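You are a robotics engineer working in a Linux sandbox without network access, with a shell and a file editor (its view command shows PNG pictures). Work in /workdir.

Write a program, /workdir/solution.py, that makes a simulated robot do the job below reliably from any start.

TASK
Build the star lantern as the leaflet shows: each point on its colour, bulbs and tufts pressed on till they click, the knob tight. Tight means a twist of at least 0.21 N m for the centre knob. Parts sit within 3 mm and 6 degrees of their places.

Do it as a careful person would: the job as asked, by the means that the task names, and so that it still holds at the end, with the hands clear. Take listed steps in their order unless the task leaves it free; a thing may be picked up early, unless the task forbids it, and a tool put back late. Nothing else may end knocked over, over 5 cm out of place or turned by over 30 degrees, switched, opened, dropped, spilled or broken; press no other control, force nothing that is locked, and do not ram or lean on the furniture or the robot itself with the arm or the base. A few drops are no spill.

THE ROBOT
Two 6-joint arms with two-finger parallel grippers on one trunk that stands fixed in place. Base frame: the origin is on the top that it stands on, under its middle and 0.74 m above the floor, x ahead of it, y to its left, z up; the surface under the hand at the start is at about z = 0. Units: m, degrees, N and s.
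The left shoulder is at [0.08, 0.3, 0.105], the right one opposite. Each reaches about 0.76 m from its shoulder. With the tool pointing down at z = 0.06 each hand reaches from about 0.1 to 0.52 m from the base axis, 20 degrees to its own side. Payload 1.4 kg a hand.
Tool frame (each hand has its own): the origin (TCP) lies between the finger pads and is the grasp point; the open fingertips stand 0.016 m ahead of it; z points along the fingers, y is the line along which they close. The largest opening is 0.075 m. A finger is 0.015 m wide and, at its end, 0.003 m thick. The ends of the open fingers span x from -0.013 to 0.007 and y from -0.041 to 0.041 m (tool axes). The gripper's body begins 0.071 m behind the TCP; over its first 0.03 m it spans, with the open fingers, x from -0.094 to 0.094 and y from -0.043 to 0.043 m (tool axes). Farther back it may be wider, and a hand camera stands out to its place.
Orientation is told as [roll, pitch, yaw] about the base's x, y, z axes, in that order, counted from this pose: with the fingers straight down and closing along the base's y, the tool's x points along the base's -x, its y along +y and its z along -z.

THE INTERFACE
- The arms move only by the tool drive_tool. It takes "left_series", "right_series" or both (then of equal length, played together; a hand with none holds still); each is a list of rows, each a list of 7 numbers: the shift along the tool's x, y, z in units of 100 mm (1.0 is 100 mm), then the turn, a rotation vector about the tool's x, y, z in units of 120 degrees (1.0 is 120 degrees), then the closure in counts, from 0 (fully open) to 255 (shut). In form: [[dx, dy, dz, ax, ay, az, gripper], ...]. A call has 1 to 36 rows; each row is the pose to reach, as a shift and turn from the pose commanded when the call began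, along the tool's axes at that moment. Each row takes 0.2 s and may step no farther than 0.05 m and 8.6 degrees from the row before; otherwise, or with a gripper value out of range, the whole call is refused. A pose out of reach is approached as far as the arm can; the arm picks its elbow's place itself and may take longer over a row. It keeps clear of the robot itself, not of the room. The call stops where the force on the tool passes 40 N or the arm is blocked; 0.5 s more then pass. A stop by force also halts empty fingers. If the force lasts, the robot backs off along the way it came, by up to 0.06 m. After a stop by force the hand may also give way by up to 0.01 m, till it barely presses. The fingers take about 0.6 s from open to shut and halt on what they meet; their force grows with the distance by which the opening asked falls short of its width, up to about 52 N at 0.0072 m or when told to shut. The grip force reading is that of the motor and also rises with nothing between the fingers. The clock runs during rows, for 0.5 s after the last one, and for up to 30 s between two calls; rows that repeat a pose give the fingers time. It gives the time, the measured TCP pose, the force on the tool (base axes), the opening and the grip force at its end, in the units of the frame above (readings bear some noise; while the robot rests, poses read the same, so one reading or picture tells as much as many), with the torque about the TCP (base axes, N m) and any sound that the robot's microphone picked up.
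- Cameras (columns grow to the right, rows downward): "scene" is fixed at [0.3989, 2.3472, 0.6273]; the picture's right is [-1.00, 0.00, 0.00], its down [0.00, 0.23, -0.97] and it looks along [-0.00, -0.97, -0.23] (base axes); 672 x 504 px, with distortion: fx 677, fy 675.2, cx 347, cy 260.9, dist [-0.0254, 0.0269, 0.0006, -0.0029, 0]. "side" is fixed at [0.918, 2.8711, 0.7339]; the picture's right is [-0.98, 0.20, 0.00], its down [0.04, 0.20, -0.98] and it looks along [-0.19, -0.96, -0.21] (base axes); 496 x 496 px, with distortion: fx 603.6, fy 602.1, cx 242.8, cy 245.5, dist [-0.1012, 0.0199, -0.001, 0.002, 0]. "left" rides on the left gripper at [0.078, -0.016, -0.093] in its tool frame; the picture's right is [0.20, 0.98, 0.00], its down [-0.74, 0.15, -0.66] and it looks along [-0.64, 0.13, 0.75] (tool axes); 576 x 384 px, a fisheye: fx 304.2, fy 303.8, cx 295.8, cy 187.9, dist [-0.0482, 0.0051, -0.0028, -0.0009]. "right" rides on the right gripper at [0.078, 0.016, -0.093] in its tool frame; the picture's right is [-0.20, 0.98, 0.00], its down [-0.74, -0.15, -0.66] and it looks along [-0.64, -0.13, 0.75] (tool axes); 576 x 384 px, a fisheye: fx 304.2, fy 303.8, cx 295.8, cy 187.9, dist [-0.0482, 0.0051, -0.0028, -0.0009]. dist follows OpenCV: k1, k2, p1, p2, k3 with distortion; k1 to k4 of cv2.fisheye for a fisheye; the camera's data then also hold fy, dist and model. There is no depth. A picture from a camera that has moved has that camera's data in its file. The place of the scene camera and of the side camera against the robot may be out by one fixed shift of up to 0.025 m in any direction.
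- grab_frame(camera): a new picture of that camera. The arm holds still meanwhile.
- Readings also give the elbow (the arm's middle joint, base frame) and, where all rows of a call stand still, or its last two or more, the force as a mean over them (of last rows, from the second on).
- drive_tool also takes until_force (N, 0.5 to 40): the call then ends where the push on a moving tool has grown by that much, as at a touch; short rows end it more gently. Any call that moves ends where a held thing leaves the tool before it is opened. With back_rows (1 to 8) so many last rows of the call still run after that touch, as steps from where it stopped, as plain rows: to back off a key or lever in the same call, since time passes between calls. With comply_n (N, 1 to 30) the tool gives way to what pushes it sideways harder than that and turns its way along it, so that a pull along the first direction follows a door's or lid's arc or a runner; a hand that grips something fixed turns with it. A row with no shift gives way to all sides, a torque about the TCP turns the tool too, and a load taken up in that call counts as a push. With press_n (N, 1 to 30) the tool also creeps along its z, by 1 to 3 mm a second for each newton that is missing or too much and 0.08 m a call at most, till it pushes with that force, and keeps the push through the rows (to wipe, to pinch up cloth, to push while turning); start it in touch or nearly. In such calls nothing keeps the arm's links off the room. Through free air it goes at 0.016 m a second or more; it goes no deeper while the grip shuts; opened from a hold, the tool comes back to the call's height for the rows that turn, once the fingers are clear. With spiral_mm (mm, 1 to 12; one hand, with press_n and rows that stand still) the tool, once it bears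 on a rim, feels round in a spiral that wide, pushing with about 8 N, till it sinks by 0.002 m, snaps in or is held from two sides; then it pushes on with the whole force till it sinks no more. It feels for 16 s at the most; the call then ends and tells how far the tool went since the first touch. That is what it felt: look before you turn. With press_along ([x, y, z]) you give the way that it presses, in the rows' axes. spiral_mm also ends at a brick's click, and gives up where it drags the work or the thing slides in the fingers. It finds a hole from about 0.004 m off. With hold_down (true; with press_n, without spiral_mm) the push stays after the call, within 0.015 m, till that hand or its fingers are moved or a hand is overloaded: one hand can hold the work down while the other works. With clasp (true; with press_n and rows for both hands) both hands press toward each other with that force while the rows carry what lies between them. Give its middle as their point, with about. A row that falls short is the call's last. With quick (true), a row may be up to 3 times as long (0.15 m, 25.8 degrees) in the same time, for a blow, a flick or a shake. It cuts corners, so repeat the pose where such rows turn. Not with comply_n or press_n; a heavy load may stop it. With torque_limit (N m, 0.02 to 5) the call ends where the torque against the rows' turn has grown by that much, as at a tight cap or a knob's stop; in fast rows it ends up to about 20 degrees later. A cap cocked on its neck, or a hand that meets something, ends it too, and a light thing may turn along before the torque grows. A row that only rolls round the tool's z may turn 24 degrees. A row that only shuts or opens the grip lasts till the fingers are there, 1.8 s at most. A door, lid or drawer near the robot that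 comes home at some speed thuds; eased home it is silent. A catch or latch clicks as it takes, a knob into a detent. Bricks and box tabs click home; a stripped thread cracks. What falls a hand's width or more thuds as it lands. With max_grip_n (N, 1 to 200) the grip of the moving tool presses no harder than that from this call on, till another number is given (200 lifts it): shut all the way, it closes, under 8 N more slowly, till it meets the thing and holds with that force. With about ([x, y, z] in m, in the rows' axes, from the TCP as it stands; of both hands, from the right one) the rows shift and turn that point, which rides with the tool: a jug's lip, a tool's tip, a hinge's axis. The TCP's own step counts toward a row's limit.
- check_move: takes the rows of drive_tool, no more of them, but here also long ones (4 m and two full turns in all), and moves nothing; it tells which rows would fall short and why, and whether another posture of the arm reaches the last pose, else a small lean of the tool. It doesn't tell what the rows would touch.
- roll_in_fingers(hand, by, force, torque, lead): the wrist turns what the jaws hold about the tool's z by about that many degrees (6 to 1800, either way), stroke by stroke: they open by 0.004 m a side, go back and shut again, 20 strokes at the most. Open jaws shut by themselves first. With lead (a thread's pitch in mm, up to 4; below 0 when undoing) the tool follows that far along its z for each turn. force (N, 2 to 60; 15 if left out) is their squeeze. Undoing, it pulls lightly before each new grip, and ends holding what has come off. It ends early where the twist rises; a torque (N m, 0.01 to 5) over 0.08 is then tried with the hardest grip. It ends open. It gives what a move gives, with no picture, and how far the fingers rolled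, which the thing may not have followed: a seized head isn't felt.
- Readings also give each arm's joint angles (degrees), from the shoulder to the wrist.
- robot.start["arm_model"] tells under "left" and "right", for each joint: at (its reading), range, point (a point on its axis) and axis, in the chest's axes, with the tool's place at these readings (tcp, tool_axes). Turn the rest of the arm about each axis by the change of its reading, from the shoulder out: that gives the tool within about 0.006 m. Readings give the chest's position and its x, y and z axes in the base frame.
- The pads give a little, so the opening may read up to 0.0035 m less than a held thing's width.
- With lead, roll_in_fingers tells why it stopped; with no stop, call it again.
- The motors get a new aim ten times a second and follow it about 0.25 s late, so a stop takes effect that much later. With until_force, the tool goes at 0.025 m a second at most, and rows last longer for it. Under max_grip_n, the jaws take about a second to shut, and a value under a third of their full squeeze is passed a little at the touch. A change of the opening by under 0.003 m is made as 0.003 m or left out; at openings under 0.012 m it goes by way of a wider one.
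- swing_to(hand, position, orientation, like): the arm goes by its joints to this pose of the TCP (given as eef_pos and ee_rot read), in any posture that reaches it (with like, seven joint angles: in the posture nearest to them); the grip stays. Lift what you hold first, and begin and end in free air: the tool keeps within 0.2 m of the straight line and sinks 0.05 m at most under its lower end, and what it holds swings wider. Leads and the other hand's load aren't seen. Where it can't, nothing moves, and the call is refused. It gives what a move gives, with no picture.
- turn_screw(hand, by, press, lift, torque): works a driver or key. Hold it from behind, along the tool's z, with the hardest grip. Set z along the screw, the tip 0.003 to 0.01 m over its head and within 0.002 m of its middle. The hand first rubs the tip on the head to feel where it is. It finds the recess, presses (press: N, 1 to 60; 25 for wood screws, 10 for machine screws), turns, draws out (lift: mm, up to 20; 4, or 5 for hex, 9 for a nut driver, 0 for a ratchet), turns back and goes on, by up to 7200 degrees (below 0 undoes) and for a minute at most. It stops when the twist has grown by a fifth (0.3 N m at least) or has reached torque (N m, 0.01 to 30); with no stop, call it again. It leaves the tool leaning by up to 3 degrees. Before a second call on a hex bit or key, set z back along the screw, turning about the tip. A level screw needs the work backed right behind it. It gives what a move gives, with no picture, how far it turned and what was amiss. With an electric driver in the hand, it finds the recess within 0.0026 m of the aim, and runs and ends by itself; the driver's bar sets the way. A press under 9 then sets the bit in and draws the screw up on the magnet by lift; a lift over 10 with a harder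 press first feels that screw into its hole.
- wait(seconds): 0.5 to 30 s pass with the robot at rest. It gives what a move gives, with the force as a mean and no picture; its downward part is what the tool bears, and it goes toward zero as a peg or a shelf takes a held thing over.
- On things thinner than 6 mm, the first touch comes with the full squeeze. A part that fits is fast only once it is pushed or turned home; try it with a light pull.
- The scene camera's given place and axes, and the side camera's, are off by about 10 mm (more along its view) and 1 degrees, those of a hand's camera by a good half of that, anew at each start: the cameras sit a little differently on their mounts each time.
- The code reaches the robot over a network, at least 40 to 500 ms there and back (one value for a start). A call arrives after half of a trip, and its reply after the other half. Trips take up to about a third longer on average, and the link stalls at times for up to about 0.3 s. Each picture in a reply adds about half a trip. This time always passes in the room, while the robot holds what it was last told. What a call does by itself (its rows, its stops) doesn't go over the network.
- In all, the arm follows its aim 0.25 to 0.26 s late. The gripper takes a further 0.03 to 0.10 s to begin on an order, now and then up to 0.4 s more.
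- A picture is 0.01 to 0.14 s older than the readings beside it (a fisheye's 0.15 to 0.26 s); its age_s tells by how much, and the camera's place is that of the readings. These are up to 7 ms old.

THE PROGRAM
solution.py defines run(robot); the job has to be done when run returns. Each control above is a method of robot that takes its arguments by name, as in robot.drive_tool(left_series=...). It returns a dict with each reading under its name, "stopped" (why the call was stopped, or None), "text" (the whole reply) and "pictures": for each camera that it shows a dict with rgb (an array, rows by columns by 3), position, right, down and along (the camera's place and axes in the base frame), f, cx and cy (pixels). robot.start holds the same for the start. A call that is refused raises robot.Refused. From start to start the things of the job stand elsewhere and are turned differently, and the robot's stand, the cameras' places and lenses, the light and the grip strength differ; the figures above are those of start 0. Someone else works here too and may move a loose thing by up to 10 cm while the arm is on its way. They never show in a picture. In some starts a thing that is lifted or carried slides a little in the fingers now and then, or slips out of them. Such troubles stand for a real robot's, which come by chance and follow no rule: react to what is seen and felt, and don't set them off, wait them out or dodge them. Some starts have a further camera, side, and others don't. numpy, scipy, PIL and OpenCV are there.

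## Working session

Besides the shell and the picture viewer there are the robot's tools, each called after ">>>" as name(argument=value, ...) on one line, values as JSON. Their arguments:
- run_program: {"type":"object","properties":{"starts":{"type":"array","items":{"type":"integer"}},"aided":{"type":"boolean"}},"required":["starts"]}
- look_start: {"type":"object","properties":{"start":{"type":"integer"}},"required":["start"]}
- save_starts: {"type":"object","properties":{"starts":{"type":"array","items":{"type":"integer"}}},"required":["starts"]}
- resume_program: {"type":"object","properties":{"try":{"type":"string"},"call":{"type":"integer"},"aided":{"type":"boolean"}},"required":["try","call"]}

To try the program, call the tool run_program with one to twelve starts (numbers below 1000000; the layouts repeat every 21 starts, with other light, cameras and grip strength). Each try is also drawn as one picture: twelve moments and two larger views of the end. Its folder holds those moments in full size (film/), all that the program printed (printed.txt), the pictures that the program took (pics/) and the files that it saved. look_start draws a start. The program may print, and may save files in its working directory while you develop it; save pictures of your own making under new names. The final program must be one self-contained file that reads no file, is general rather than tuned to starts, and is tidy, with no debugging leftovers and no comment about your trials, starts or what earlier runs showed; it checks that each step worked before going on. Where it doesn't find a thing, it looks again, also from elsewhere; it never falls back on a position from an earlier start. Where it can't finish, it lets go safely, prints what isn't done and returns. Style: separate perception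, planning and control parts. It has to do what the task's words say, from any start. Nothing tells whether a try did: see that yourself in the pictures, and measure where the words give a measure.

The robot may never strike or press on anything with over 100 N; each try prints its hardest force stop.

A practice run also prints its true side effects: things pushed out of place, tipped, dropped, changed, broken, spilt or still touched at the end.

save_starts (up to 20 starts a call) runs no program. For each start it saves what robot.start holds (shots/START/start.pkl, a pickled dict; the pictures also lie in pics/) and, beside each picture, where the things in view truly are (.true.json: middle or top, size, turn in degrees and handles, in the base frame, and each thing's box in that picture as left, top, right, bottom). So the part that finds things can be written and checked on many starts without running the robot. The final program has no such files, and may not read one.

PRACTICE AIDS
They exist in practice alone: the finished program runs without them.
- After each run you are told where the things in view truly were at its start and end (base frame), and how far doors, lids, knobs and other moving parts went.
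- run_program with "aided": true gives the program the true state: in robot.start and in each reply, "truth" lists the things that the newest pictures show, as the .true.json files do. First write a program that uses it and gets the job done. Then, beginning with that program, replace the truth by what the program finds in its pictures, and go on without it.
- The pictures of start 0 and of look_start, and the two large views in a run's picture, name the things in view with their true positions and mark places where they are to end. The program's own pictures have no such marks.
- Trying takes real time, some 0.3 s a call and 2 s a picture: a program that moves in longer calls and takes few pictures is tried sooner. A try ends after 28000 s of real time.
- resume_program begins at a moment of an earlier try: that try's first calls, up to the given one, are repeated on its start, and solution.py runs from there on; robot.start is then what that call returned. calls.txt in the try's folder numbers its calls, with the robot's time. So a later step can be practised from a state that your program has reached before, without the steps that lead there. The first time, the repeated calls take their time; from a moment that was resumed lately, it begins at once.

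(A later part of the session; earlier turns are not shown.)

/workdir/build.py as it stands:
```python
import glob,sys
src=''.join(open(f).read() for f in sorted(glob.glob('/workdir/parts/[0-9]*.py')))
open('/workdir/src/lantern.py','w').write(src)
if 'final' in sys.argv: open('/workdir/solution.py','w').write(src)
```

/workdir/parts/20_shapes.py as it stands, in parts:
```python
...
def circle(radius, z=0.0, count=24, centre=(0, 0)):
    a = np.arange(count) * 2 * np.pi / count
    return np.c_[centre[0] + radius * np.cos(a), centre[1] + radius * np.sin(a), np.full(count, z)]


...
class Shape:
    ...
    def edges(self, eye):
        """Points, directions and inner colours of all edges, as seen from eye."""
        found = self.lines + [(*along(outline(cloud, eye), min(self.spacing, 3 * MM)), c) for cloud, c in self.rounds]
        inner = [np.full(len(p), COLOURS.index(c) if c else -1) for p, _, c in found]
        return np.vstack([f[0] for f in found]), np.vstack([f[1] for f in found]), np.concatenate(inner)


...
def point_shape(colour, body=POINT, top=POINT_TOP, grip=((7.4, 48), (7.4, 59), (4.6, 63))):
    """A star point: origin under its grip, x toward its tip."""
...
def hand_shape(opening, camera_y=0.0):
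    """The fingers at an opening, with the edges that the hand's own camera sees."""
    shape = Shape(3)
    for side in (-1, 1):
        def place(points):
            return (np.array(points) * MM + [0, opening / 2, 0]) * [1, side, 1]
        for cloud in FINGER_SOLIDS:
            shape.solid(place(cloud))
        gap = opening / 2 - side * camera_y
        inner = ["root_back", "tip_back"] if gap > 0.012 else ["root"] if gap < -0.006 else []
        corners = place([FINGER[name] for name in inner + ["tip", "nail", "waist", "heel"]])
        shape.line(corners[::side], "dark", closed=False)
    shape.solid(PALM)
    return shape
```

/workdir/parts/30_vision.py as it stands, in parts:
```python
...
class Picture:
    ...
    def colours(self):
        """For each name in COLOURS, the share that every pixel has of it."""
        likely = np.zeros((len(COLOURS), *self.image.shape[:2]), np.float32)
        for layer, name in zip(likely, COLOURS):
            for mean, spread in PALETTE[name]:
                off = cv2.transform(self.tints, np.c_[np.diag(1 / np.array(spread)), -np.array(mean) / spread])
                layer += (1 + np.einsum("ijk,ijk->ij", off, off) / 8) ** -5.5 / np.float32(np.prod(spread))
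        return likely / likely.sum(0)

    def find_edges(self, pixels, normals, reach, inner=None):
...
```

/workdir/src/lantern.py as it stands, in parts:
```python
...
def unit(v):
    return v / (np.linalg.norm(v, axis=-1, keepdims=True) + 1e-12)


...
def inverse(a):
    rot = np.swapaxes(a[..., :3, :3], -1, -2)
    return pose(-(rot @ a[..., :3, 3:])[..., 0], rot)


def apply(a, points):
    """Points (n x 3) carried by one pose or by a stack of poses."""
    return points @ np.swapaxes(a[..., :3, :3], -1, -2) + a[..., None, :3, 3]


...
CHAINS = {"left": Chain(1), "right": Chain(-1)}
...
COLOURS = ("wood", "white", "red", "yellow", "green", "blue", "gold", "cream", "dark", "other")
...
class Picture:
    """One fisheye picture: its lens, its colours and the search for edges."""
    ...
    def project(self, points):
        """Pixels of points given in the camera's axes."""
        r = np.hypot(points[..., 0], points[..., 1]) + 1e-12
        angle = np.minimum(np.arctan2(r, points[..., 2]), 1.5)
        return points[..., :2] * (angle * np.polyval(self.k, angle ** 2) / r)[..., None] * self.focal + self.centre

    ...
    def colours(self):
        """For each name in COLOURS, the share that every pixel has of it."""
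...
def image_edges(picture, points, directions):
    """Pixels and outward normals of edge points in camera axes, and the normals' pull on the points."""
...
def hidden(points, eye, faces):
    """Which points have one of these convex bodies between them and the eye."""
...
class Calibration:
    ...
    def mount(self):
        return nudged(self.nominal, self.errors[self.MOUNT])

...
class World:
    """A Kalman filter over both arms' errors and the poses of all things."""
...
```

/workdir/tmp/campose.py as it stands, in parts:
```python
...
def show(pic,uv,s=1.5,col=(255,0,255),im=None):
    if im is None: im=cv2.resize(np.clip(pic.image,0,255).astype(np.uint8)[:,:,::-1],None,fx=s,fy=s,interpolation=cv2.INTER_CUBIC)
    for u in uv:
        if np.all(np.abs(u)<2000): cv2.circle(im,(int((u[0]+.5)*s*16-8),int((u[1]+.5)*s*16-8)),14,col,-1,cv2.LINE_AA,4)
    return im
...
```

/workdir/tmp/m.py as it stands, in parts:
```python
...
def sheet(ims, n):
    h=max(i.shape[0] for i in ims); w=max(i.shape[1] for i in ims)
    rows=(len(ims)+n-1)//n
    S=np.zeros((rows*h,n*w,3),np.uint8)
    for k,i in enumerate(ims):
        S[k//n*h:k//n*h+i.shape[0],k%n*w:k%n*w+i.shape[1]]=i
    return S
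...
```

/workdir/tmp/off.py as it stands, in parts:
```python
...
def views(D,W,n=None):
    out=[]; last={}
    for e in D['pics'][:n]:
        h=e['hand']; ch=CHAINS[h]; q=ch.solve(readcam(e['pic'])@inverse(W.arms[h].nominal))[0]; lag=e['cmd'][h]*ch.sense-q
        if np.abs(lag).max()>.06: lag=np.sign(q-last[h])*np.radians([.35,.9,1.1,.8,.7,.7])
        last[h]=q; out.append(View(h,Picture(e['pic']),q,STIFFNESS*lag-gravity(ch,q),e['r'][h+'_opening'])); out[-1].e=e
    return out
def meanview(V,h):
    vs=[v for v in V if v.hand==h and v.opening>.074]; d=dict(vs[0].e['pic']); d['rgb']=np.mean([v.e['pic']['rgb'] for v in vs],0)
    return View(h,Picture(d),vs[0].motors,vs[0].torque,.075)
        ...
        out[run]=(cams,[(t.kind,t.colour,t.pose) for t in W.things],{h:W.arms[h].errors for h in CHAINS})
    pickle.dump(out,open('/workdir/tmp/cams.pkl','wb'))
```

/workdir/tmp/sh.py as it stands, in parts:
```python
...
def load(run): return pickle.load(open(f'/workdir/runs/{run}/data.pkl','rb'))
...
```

```bash
cd /workdir && cat tmp/campose.py | head -70; cat tmp/fing1.py; cat tmp/m.py; cat tmp/sh.py; cat tmp/lay.py | head -20
```

```text
import sys,pickle; sys.path[:0]=['/workdir/tmp','/workdir/src']
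from lantern import *
from sh import load
from lay import things
from m import sheet
import vis0
from fing1 import NOM
np.set_printoptions(precision=3,suppress=True,linewidth=170)
FR=frame_shape()
def truepose(t):
    a=np.radians(t['yaw']); c=np.array(t['centre'])
    if t['name']=='star frame': a+=np.pi/2; return flat_pose(c[0]-.0235*np.cos(a),c[1]-.0235*np.sin(a),a)
    return flat_pose(c[0],c[1],a)
def readcam(p):
    u,_,v=np.linalg.svd(np.array([p['right'],p['down'],p['along']]).T); return pose(p['position'],u@v)
def show(pic,uv,s=1.5,col=(255,0,255),im=None):
    if im is None: im=cv2.resize(np.clip(pic.image,0,255).astype(np.uint8)[:,:,::-1],None,fx=s,fy=s,interpolation=cv2.INTER_CUBIC)
    for u in uv:
        if np.all(np.abs(u)<2000): cv2.circle(im,(int((u[0]+.5)*s*16-8),int((u[1]+.5)*s*16-8)),14,col,-1,cv2.LINE_AA,4)
    return im
def fitcam(e,F):
    pic=Picture(e['pic']); C=readcam(e['pic']); mask=vis0.gripmask(vis0.Cam(e['pic']))
    g=np.mgrid[-.07:.071:.007,-.07:.071:.007,-.12:.13:.06].reshape(3,-1); Fs=flat_pose(F[0,3]+g[0],F[1,3]+g[1],yaw_of(F)+g[2]); sc=0
    for P,c in FR.spots: sc=sc+pic.sample(pic.colours[COLOURS.index(c)],pic.project(apply(inverse(C)@Fs,P))).sum(1)
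    if sc.max()<22: return None
    C=inverse(Fs[sc.argmax()])@C; C0=C
    for L,col in [(12,1),(8,1),(5,1),(3,1),(3,0),(2,0),(2,0)]:
        X,T,inn=FR.edges(C[:3,3]); v=~hidden(X,C[:3,3],FR.faces)
        if col: v&=inn>=0
        X,T,inn=X[v],T[v],inn[v]; uv,n,pull=image_edges(pic,apply(inverse(C),X),T@C[:3,:3]); d,st=pic.find_edges(uv,n,L,inn if col else None)
        ok=pic.inside(uv)&(pic.sample(mask,uv+n*d[:,None])==0); pull=pull@C[:3,:3].T; J=-np.c_[pull,np.cross(X-C[:3,3],pull)]; dx=np.zeros(6); Pr=np.diag([3e3]*3+[3e2]*3)
        for _ in range(5):
            w=ok*st/(1+((d-J@dx)/(L*.25))**2); H=J.T@(J*w[:,None]); dx=np.linalg.solve(H+Pr,J.T@(w*d)-Pr@difference(C,C0))
        C=nudged(C,dx)
    return C,H,w.sum(),w.sum()/ok.sum(),pic,uv[ok]
if __name__=='__main__':
    out={}; ims=[]
    for run in ['006_start2','006_start8','006_start1','006_start5','005_start0']:
        s=int(run.split('start')[1]); F=truepose([t for t in things(s) if t['name']=='star frame'][0]); P=load(run)['pics']; out[run]=[]
        for i,e in enumerate(P[:39] if s==5 else P):
            r=fitcam(e,F)
            if r is None: continue
            out[run].append((i,e['hand'],F,r[0],r[1],r[2],r[3]))
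            if s==8 and i%15==5: ims.append(show(r[4],r[5],1.5)[::-1,::-1])
        print(run,len(out[run]),np.percentile([o[6] for o in out[run]],[0,10,50,90]),np.percentile([o[5] for o in out[run]],[0,10,50,90]))
    pickle.dump(out,open('/workdir/tmp/campose.pkl','wb')); cv2.imwrite('/workdir/tmp/a.png',sheet(ims,2))
import sys,pickle; sys.path[:0]=['/workdir/tmp','/workdir/src']
from vis0 import *
from sh import load
from m import sheet
from scipy.optimize import least_squares
NOM={}
for h,sg in(('left',1),('right',-1)):
    R=np.array([[.203*sg,.979,0],[-.7385,.153*sg,-.6567],[-.643,.133*sg,.754]]).T; u,_,v=np.linalg.svd(R); NOM[h]=(np.array([.078,-.016*sg,-.093]),u@v)
def sets(runs):
    S=[]
    for run in runs:
        P=load(run)['pics']
        for h in SIGN:
            g={}
            for e in P:
                if e['hand']==h: g.setdefault(round(e['r'][h+'_opening']/.004),[]).append(e)
            G=[]
            for k,es in g.items():
                if len(es)<3 or k<3: continue
                pic=dict(es[0]['pic']); pic['rgb']=np.mean([e['pic']['rgb'] for e in es],0).astype(np.float32); G.append((np.mean([e['r'][h+'_opening'] for e in es]),Cam(pic)))
            if G: S.append((run,h,G))
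    return S
# vertices (x, outward, z) mm
V0=dict(A=[0,0,16],A2=[0,2.5,16],B=[-1,8,-10],C=[0,26,-50],E=[-11,0,16],F=[-60,2,-37],G=[0,3,-52])
def edges(V,w,cp):
    X=[];T=[];N=[]
    for s in(-1,1):
        v={k:np.array([a[0],s*(a[1]+w*500),a[2]])/1000 for k,a in V.items()}
        L=[('A2','B',10,1),('B','C',14,1)]
        d=w/2-s*cp[1]
        if d>.012: L+=[('A','E',5,-1),('E','F',16,-1)]
        elif d<-.006: L+=[('A','G',16,-1)]
        for a,b,n,o in L:
            x,t=seg(v[a],v[b],n,.12); X.append(x);T.append(t*o*s)
        x,t=seg(v['A'],v['A2'],1,.5); X.append(x);T.append(t*s)
    return np.vstack(X),np.vstack(T)
def signed(cam,uv,n,L):
    o=np.arange(-L-1,L+1.01,.5); v=cam.sample(uv[:,None]+n[:,None]*o[:,None]).mean(2); g=v[:,2:]-v[:,:-2]; o=o[1:-1]
    dark=np.clip((120-v[:,:-2])/40,0,1); i=(g*dark)[:,1:-1].argmax(1)+1; r=np.arange(len(i)); a,b,c=g[r,i-1],g[r,i],g[r,i+1]
    return o[i]+np.clip(.25*(a-c)/(a-2*b+c-1e-9),-.5,.5),b
def mount(h,x): return NOM[h][0]+x[:3],ex(x[3:])@NOM[h][1]
def meas(V,h,x,G,L):
    p,R=mount(h,x); M=[]
    for w,cam in G:
        X,T=edges(V,w,p); uv,n=normals(lambda x:cam.proj(x,p,R),X,T); d,st=signed(cam,uv,n,L); M.append((w,cam,p,uv+n*d[:,None],n,st>4))
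    return M
def res(V,h,x,M):
    p,R=mount(h,x); return np.concatenate([((cam.proj(edges(V,w,p0)[0],p,R)-uv)*n).sum(1)*ok for w,cam,p0,uv,n,ok in M])
SG=np.array([.004]*3+[.01]*3)
def fitm(V,h,G,x=np.zeros(6),Ls=(30,20,10,5,3,2)):
    for L in Ls:
        M=meas(V,h,x,G,L); x=least_squares(lambda x:np.r_[res(V,h,x,M),x/SG*L*.1],x,loss='cauchy',f_scale=L*.2,x_scale=SG).x
    return x,M
if __name__=='__main__':
    S=sets(['006_start2','006_start8','006_start1','006_start5','005_start0']); print([(r,h,len(G)) for r,h,G in S])
    V=V0; xs=[fitm(V,h,G)[0] for r,h,G in S]
    def un(y): 
        V={k:y[3*i:3*i+3] for i,k in enumerate(V0)}; return V,y[21:].reshape(-1,6)*SG
    y0=np.array(list(V0.values()),float).ravel(); y=np.r_[y0,(np.array(xs)/SG).ravel()]
    for L in (4,3,2,2):
        V,xs=un(y); Ms=[meas(V,h,x,G,L) for (r,h,G),x in zip(S,xs)]
        def f(y):
            V,xs=un(y); return np.concatenate([res(V,h,x,M) for (r,h,G),x,M in zip(S,xs,Ms)]+[y[21:]*.3,(y[:21]-y0)*.05,[y[1]*10]])
        o=least_squares(f,y,loss='cauchy',f_scale=.5,max_nfev=12); y=o.x; print(L,np.median(np.abs(o.fun)))
    V,xs=un(y); print({k:v.round(2).tolist() for k,v in V.items()}); print(np.c_[xs[:,:3]*1000,np.degrees(xs[:,3:])].round(2))
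    pickle.dump((V,{(r,h):x for (r,h,G),x in zip(S,xs)}),open('/workdir/tmp/fing.pkl','wb'))
    ims=[]
    for (r,h,G),x in list(zip(S,xs))[:2]:
        for w,cam in G[:3]:
            p,R=mount(h,x); cam.rgb=cam.rgb.astype(np.uint8); ims.append(draw(cam,cam.proj(edges(V,w,p)[0],p,R),1.5)[150:,90:780])
    cv2.imwrite('/workdir/tmp/a.png',sheet(ims,2))
import pickle, numpy as np, cv2, sys, json
def sheet(ims, n):
    h=max(i.shape[0] for i in ims); w=max(i.shape[1] for i in ims)
    rows=(len(ims)+n-1)//n
    S=np.zeros((rows*h,n*w,3),np.uint8)
    for k,i in enumerate(ims):
        S[k//n*h:k//n*h+i.shape[0],k%n*w:k%n*w+i.shape[1]]=i
    return S
if __name__=='__main__':
    D=[pickle.load(open(f'shots/{s}/start.pkl','rb')) for s in range(20)]
    for a in range(0,20,4):
        ims=[]
        for s in range(a,a+4):
            p=D[s]['pictures']
            for c in ['left','right']:
                im=p[c]['rgb'][:,:,::-1].copy(); cv2.putText(im,f'{s} {c}',(10,20),0,0.7,(0,255,255),2); ims.append(im)
            ims.append(cv2.resize(p['scene']['rgb'][:,:,::-1],(512,384)))
        cv2.imwrite(f'tmp/s{a}.png',sheet(ims,3))
    for s in range(20):
        p=D[s]['pictures']
        print(s,p['scene']['position'],p['scene']['rgb'].shape,p['left']['rgb'].shape,p['left']['f'],p['left']['model'], 'side' in p and p['side']['position'], D[s]['left_eef_pos'],D[s]['right_eef_pos'],D[s]['chest position'])
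import pickle,sys,cv2,numpy as np
sys.path.insert(0,'/workdir/tmp')
from m import sheet
def load(run): return pickle.load(open(f'/workdir/runs/{run}/data.pkl','rb'))
if __name__=='__main__':
    P=load(sys.argv[1])['pics']; idx=eval(sys.argv[2]); n=int(sys.argv[3]); sc=float(sys.argv[4]) if len(sys.argv)>4 else 1
    ims=[]
    for i in idx:
        if i>=len(P): break
        im=cv2.resize(P[i]['pic']['rgb'][::-1,::-1,::-1].copy(),None,fx=sc,fy=sc,interpolation=cv2.INTER_CUBIC)
        cv2.putText(im,f"{i} {P[i]['hand']} {P[i]['tag']}",(5,18),0,.55,(0,255,255),2); ims.append(im)
    cv2.imwrite('/workdir/tmp/a.png',sheet(ims,n)); print(len(P))
import json, numpy as np, cv2, sys
sys.path.insert(0,'tmp')
from m import sheet
def things(s):
    T={}
    for c in ['scene','side','left','right']:
        try: d=json.load(open(f'/workdir/shots/{s}/pics/000_{c}.true.json'))
        except: continue
        for t in d['things']: T[(t['name'],tuple(t['centre']))]=t
    return list(T.values())
if __name__=='__main__':
  ims=[]
  for s in range(21):
    im=np.full((330,380,3),120,np.uint8)
    def P(x,y): return (int(190+50-y*330),int(300-x*330))
    for sy in(.3,-.3):
        cv2.circle(im,P(0.06,sy),10,(0,0,0),-1); cv2.circle(im,P(0.08,sy),int(.55*330),(90,90,90),1)
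    cv2.circle(im,P(0,0),8,(0,0,0),-1)
    for t in things(s):
        x,y,_=t['centre'];n=t['name']
```

View /workdir/start0/pics/000_left.png

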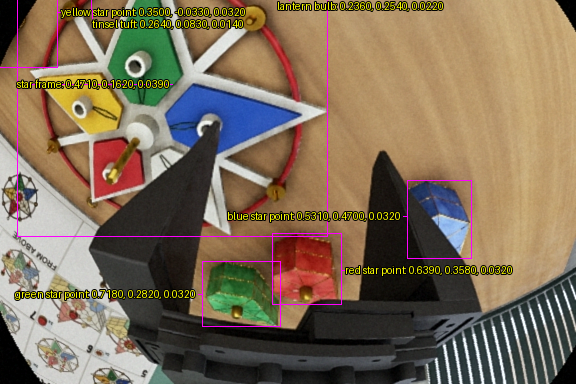

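```bash
cd /workdir && cat > tmp/t1.py <<'E'
from off import *
import pickle
_,X=pickle.load(open('/workdir/tmp/fing.pkl','rb'))
D=load('006_start8'); W=World([]); V=views(D,W); ims=[]
for h in CHAINS:
    v=meanview(V,h); print(X['006_start8',h]*([1000]*3+[57.3]*3))
    sh=hand_shape(.075,W.arms[h].mount[1,3]); P,T,inn=sh.edges(W.arms[h].mount[:3,3]); M=inverse(W.arms[h].mount)
    uv,n,_=image_edges(v.picture,apply(M,P),T@M[:3,:3].T)
    im=show(v.picture,uv,1.5); im=show(v.picture,uv+n*5,1.5,(0,255,0),im); ims.append(im)
    ims.append(cv2.resize(cv2.cvtColor((v.picture.colours[COLOURS.index('dark')]*255).astype(np.uint8),cv2.COLOR_GRAY2BGR),None,fx=1.5,fy=1.5))
cv2.imwrite('/workdir/tmp/a.png',sheet(ims,2))
E
python build.py; cd tmp; python t1.py
```

```text
[ 0.658 -3.064 -3.497 -0.229 -0.391  0.504]
[-3.534  1.15   1.07   0.871  0.337 -0.561]
```

View /workdir/tmp/a.png

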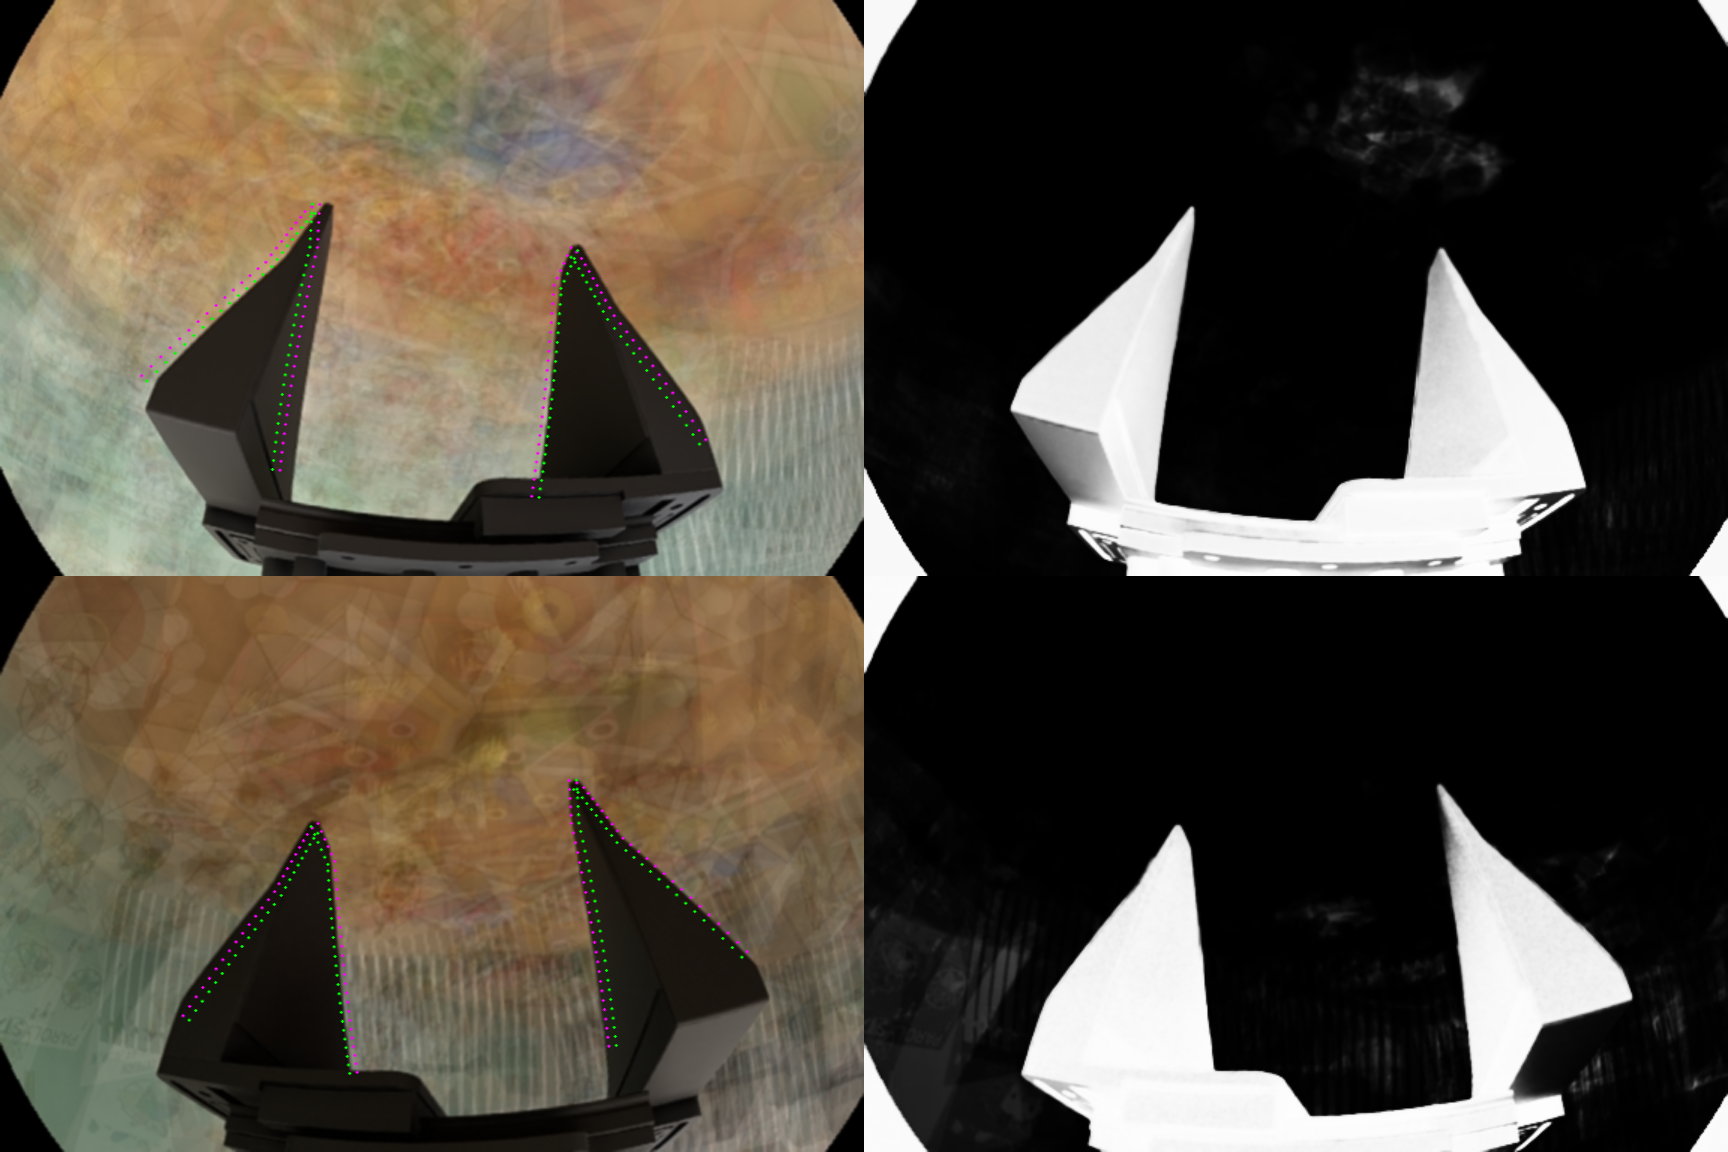

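```bash
cd /workdir && python - <<'E'
import re
p='parts/20_shapes.py'; s=open(p).read(); s=s.replace('corners[::side]','corners[::-side]'); open(p,'w').write(s)
p='parts/30_vision.py'; s=open(p).read()
s=s.replace("        return likely / likely.sum(0)\n","        likely /= likely.sum(0)\n        likely[COLOURS.index(\"dark\")] = np.clip((115 - self.image.max(2)) / 70, 0, 1)\n        return likely\n"); open(p,'w').write(s)
E
python build.py; cd tmp; python off.py
```

```text
left mount 0.9528301886792453 [ 2.4   -3.535 -4.636 -0.299 -0.433  0.301]
right mount 0.9622641509433962 [-1.44   0.977 -0.136  0.776  0.185 -0.571]
006_start8 0.08785076141357422 [[0.776 0.829 0.892]
 [0.688 0.839 0.945]]
left [-1.78 14.55 -2.96 -0.12 -0.89 -0.   -0.3  -0.4   0.21  2.01 -0.21 -5.89 -0.19  0.41 -0.35  0.17  0.01 -0.23]
right [-8.1  10.51 -2.86 -0.04 -0.83  0.    0.22  0.06 -0.84  2.33  1.61  2.24 -0.2   0.15 -0.2   0.21  0.15 -0.21]
left mount 0.9622641509433962 [ 1.784 -1.157  2.719  0.25  -0.077 -0.077]
right mount 0.9716981132075472 [-0.221 -1.909 -1.502  0.65  -0.099 -0.297]
006_start2 0.06353988382551405 [[0.432 0.666 0.891]
 [0.546 0.735 0.931]]
left [-19.15   9.12  -0.64  -0.18  -0.82  -0.    -0.39  -0.27  -0.05  -1.56  -1.21  -0.31  -0.43   0.35  -0.23  -0.34  -0.02  -0.02]
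right [ 4.29 13.1  -2.05 -0.21 -0.81  0.    0.38 -0.29  0.41  3.62  0.99 -2.41 -0.36  0.1  -0.41  0.05  0.01  0.22]
left mount 0.9528301886792453 [-6.214  3.103 14.41  -0.345  0.119  0.052]
right mount 0.9528301886792453 [-1.814 -1.789  4.382 -0.109 -0.567  0.189]
006_start1 0.0648995462585898 [[0.826 0.833 0.874]
 [0.796 0.799 0.925]]
left [-0.52 20.   -0.45  0.14 -0.85  0.    0.43  0.01 -0.11 -0.36  2.17  1.08 -0.21 -0.   -0.32  0.01  0.15 -0.37]
right [ 7.07 20.52 -1.08 -0.04 -0.86  0.    0.3  -0.01 -0.13  1.22  1.55 -1.88 -0.   -0.   -0.01  0.    0.    0.  ]
left mount 0.9716981132075472 [-7.188  2.383  3.303  0.371 -0.683 -0.206]
right mount 0.8962264150943396 [ 7.19   1.8   -4.35   0.192  0.105  0.053]
006_start5 0.06026901342929938 [[0.516 0.843 0.894]
 [0.748 0.879 0.963]]
left [-31.14  -3.62  -0.72   0.02  -0.65   0.     0.72  -0.3   -0.65  -3.49   0.77   3.13  -0.43  -0.02   0.23  -0.2    0.12  -0.33]
right [ 0.    0.   -2.    0.   -0.85  0.    0.    0.    0.    0.    0.    0.    0.    0.    0.    0.    0.    0.  ]
left mount 0.9528301886792453 [-2.745 -0.773 -8.24   0.224 -0.353 -0.019]
right mount 0.9622641509433962 [ 5.303 -0.451 -2.008  0.542  0.114  0.228]
005_start0 0.062494754791259766 [[0.514 0.793 0.887]
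 [0.614 0.635 0.959]]
left [-20.6    6.24  -0.07   0.16  -1.04   0.     0.25   0.01  -0.22  -1.95  -0.18   1.09  -0.07   0.04  -0.29  -0.03   0.12  -0.03]
right [-25.63   2.5   -0.15   0.05  -0.78  -0.    -0.39   0.46  -1.16  -2.72  -2.86   1.35   0.15  -0.07   0.04   0.11  -0.22  -0.3 ]
```

```bash
cd /workdir; cat > tmp/crop.py <<'E'
from off import *
CAMS=pickle.load(open('/workdir/tmp/cams.pkl','rb'))
def sightings(kind,runs=None):
    out=[]
    for run in runs or CAMS:
        D=load(run); cams,th,_=CAMS[run]
        for i,C in enumerate(cams):
            e=D['pics'][i]
            for j,(k,c,P) in enumerate(th):
                if k!=kind: continue
                rel=inverse(C)@P; at=apply(rel,np.array([[0,0,.02]]))[0]
                if at[2]/np.linalg.norm(at)>.75 : out.append((np.linalg.norm(at),run,i,j,c,rel,e))
    return sorted(out,key=lambda o:o[0])
def virtual(pic,rel,mid,half,n=380):
    at=apply(rel,np.array([mid]))[0]; z=unit(at); x=unit(np.cross(z,rel[:3,2])); y=np.cross(z,x); R=np.c_[x,y,z]; f=n/2/half*np.linalg.norm(at)
    g=np.stack(np.meshgrid(np.arange(n)-n/2,np.arange(n)-n/2),-1); rays=np.dstack([g/f,np.ones((n,n))])@R.T; uv=pic.project(rays).astype(np.float32)
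    im=cv2.remap(pic.raw,uv,None,cv2.INTER_CUBIC)[:,:,::-1].copy()
    def pr(X): Y=apply(rel,X)@R; return Y[:,:2]/Y[:,2:]*f+n/2
    return im,pr
def dots(im,uv,col=(255,0,255),r=12):
    for u in uv: cv2.circle(im,(int(u[0]*16),int(u[1]*16)),r,col,-1,cv2.LINE_AA,4)
def free(pic,rel,mid):
    u,v=pic.project(apply(rel,np.array([mid])))[0].astype(int)
    if not(30<u<546 and 20<v<330): return False
    return (pic.image[v-12:v+12,u-14:u+14].max(2)<50).mean()<.08
if __name__=='__main__':
    kind=sys.argv[1]; half=float(sys.argv[2]); mid=eval(sys.argv[3]); step=int(sys.argv[4]); ims=[]
    S=sightings(kind); k=0
    for d,run,i,j,c,rel,e in S:
        pic=Picture(e['pic']); pic.raw=e['pic']['rgb']
        if not free(pic,rel,mid): continue
        k+=1
        if k%step: continue
        sh=point_shape(c) if c else globals()[kind+'_shape']()
        im,pr=virtual(pic,rel,mid,half); eye=inverse(rel)[:3,3]; P,T,inn=sh.edges(eye); P=P[~hidden(P,eye,sh.faces)]
        if len(sys.argv)<6: dots(im,pr(P))
        cv2.putText(im,f'{run[-6:]} {i} d{d:.2f}',(3,14),0,.45,(0,255,255),1); ims.append(im)
        if len(ims)==12: break
    cv2.imwrite('/workdir/tmp/a.png',sheet(ims,4))
E
cd tmp; python crop.py point .08 "[.018,0,.03]" 4
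```

```text
(no output)
```

View /workdir/tmp/a.png

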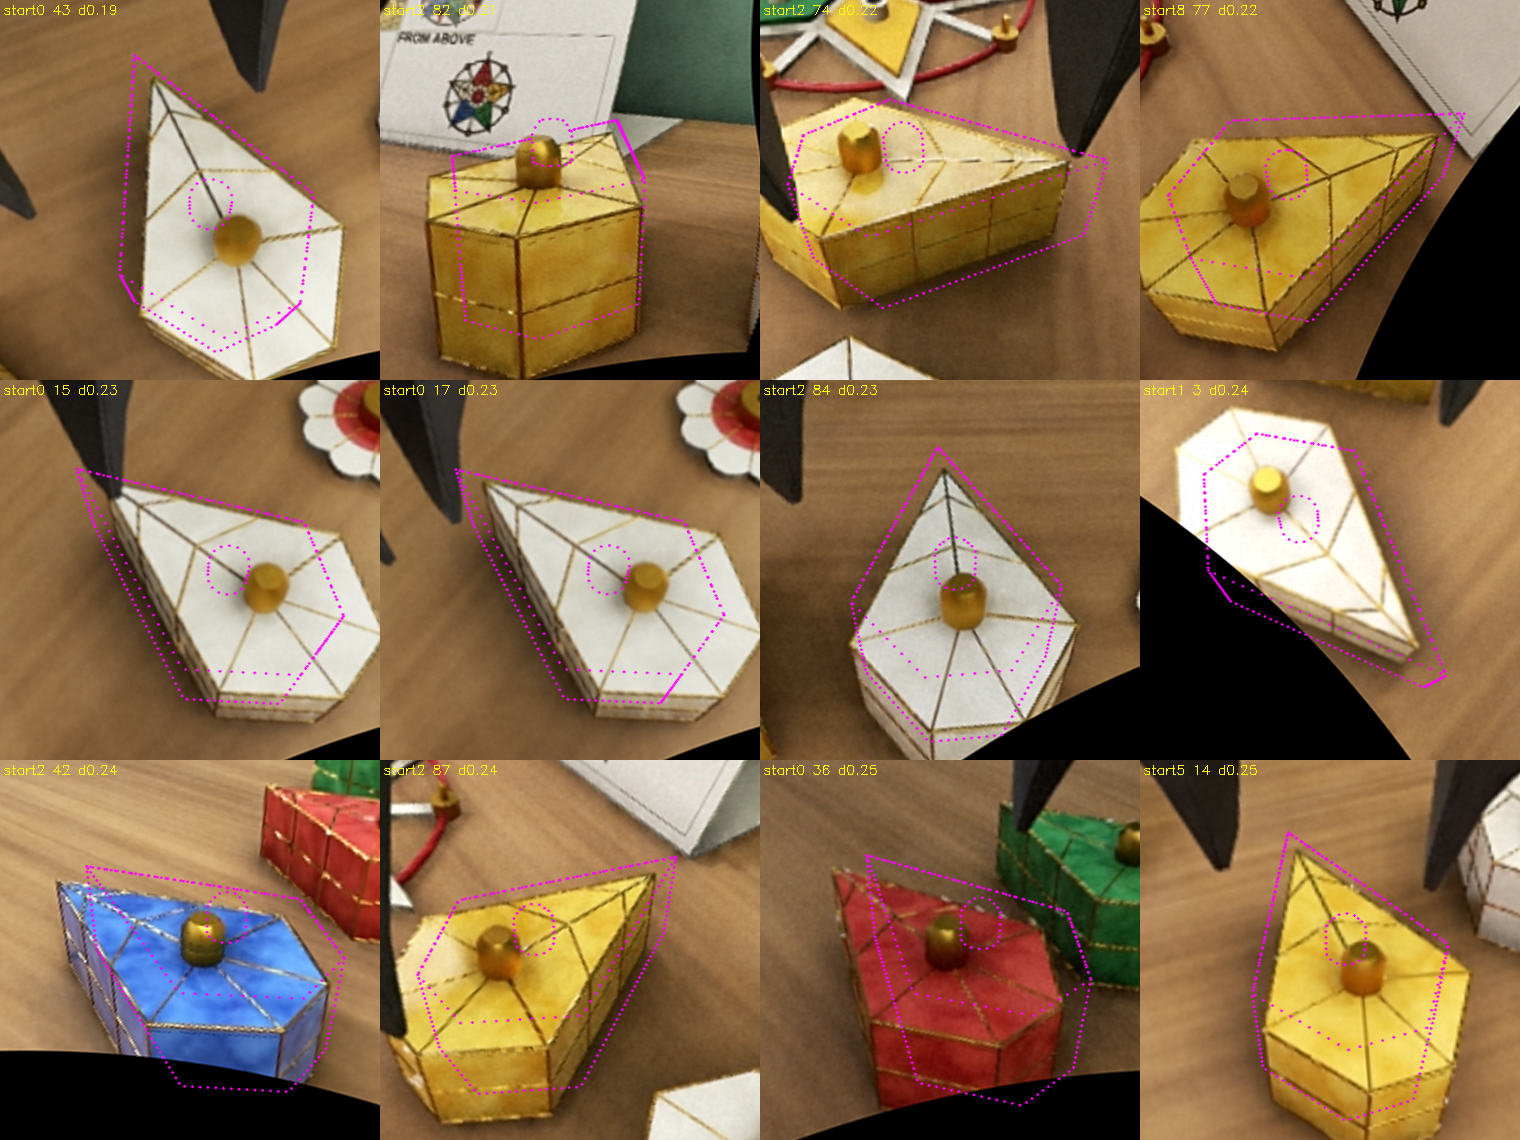

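```bash
cd /workdir/tmp; python crop.py bulb .026 "[0,0,.018]" 3; cp a.png b1.png; python crop.py tuft .026 "[0,0,.012]" 3; cp a.png b2.png; python crop.py knob .026 "[0,0,.010]" 1; cp a.png b3.png;  python crop.py rosette .055 "[0,0,.005]" 1; cp a.png b4.png; python - <<'E'
import cv2,numpy as np
a=[cv2.imread(f'b{i}.png')[:760] for i in (1,2,3,4)]
cv2.imwrite('a.png',np.vstack(a[:2]));cv2.imwrite('b.png',np.vstack(a[2:]))
E
```

```text
(no output)
```

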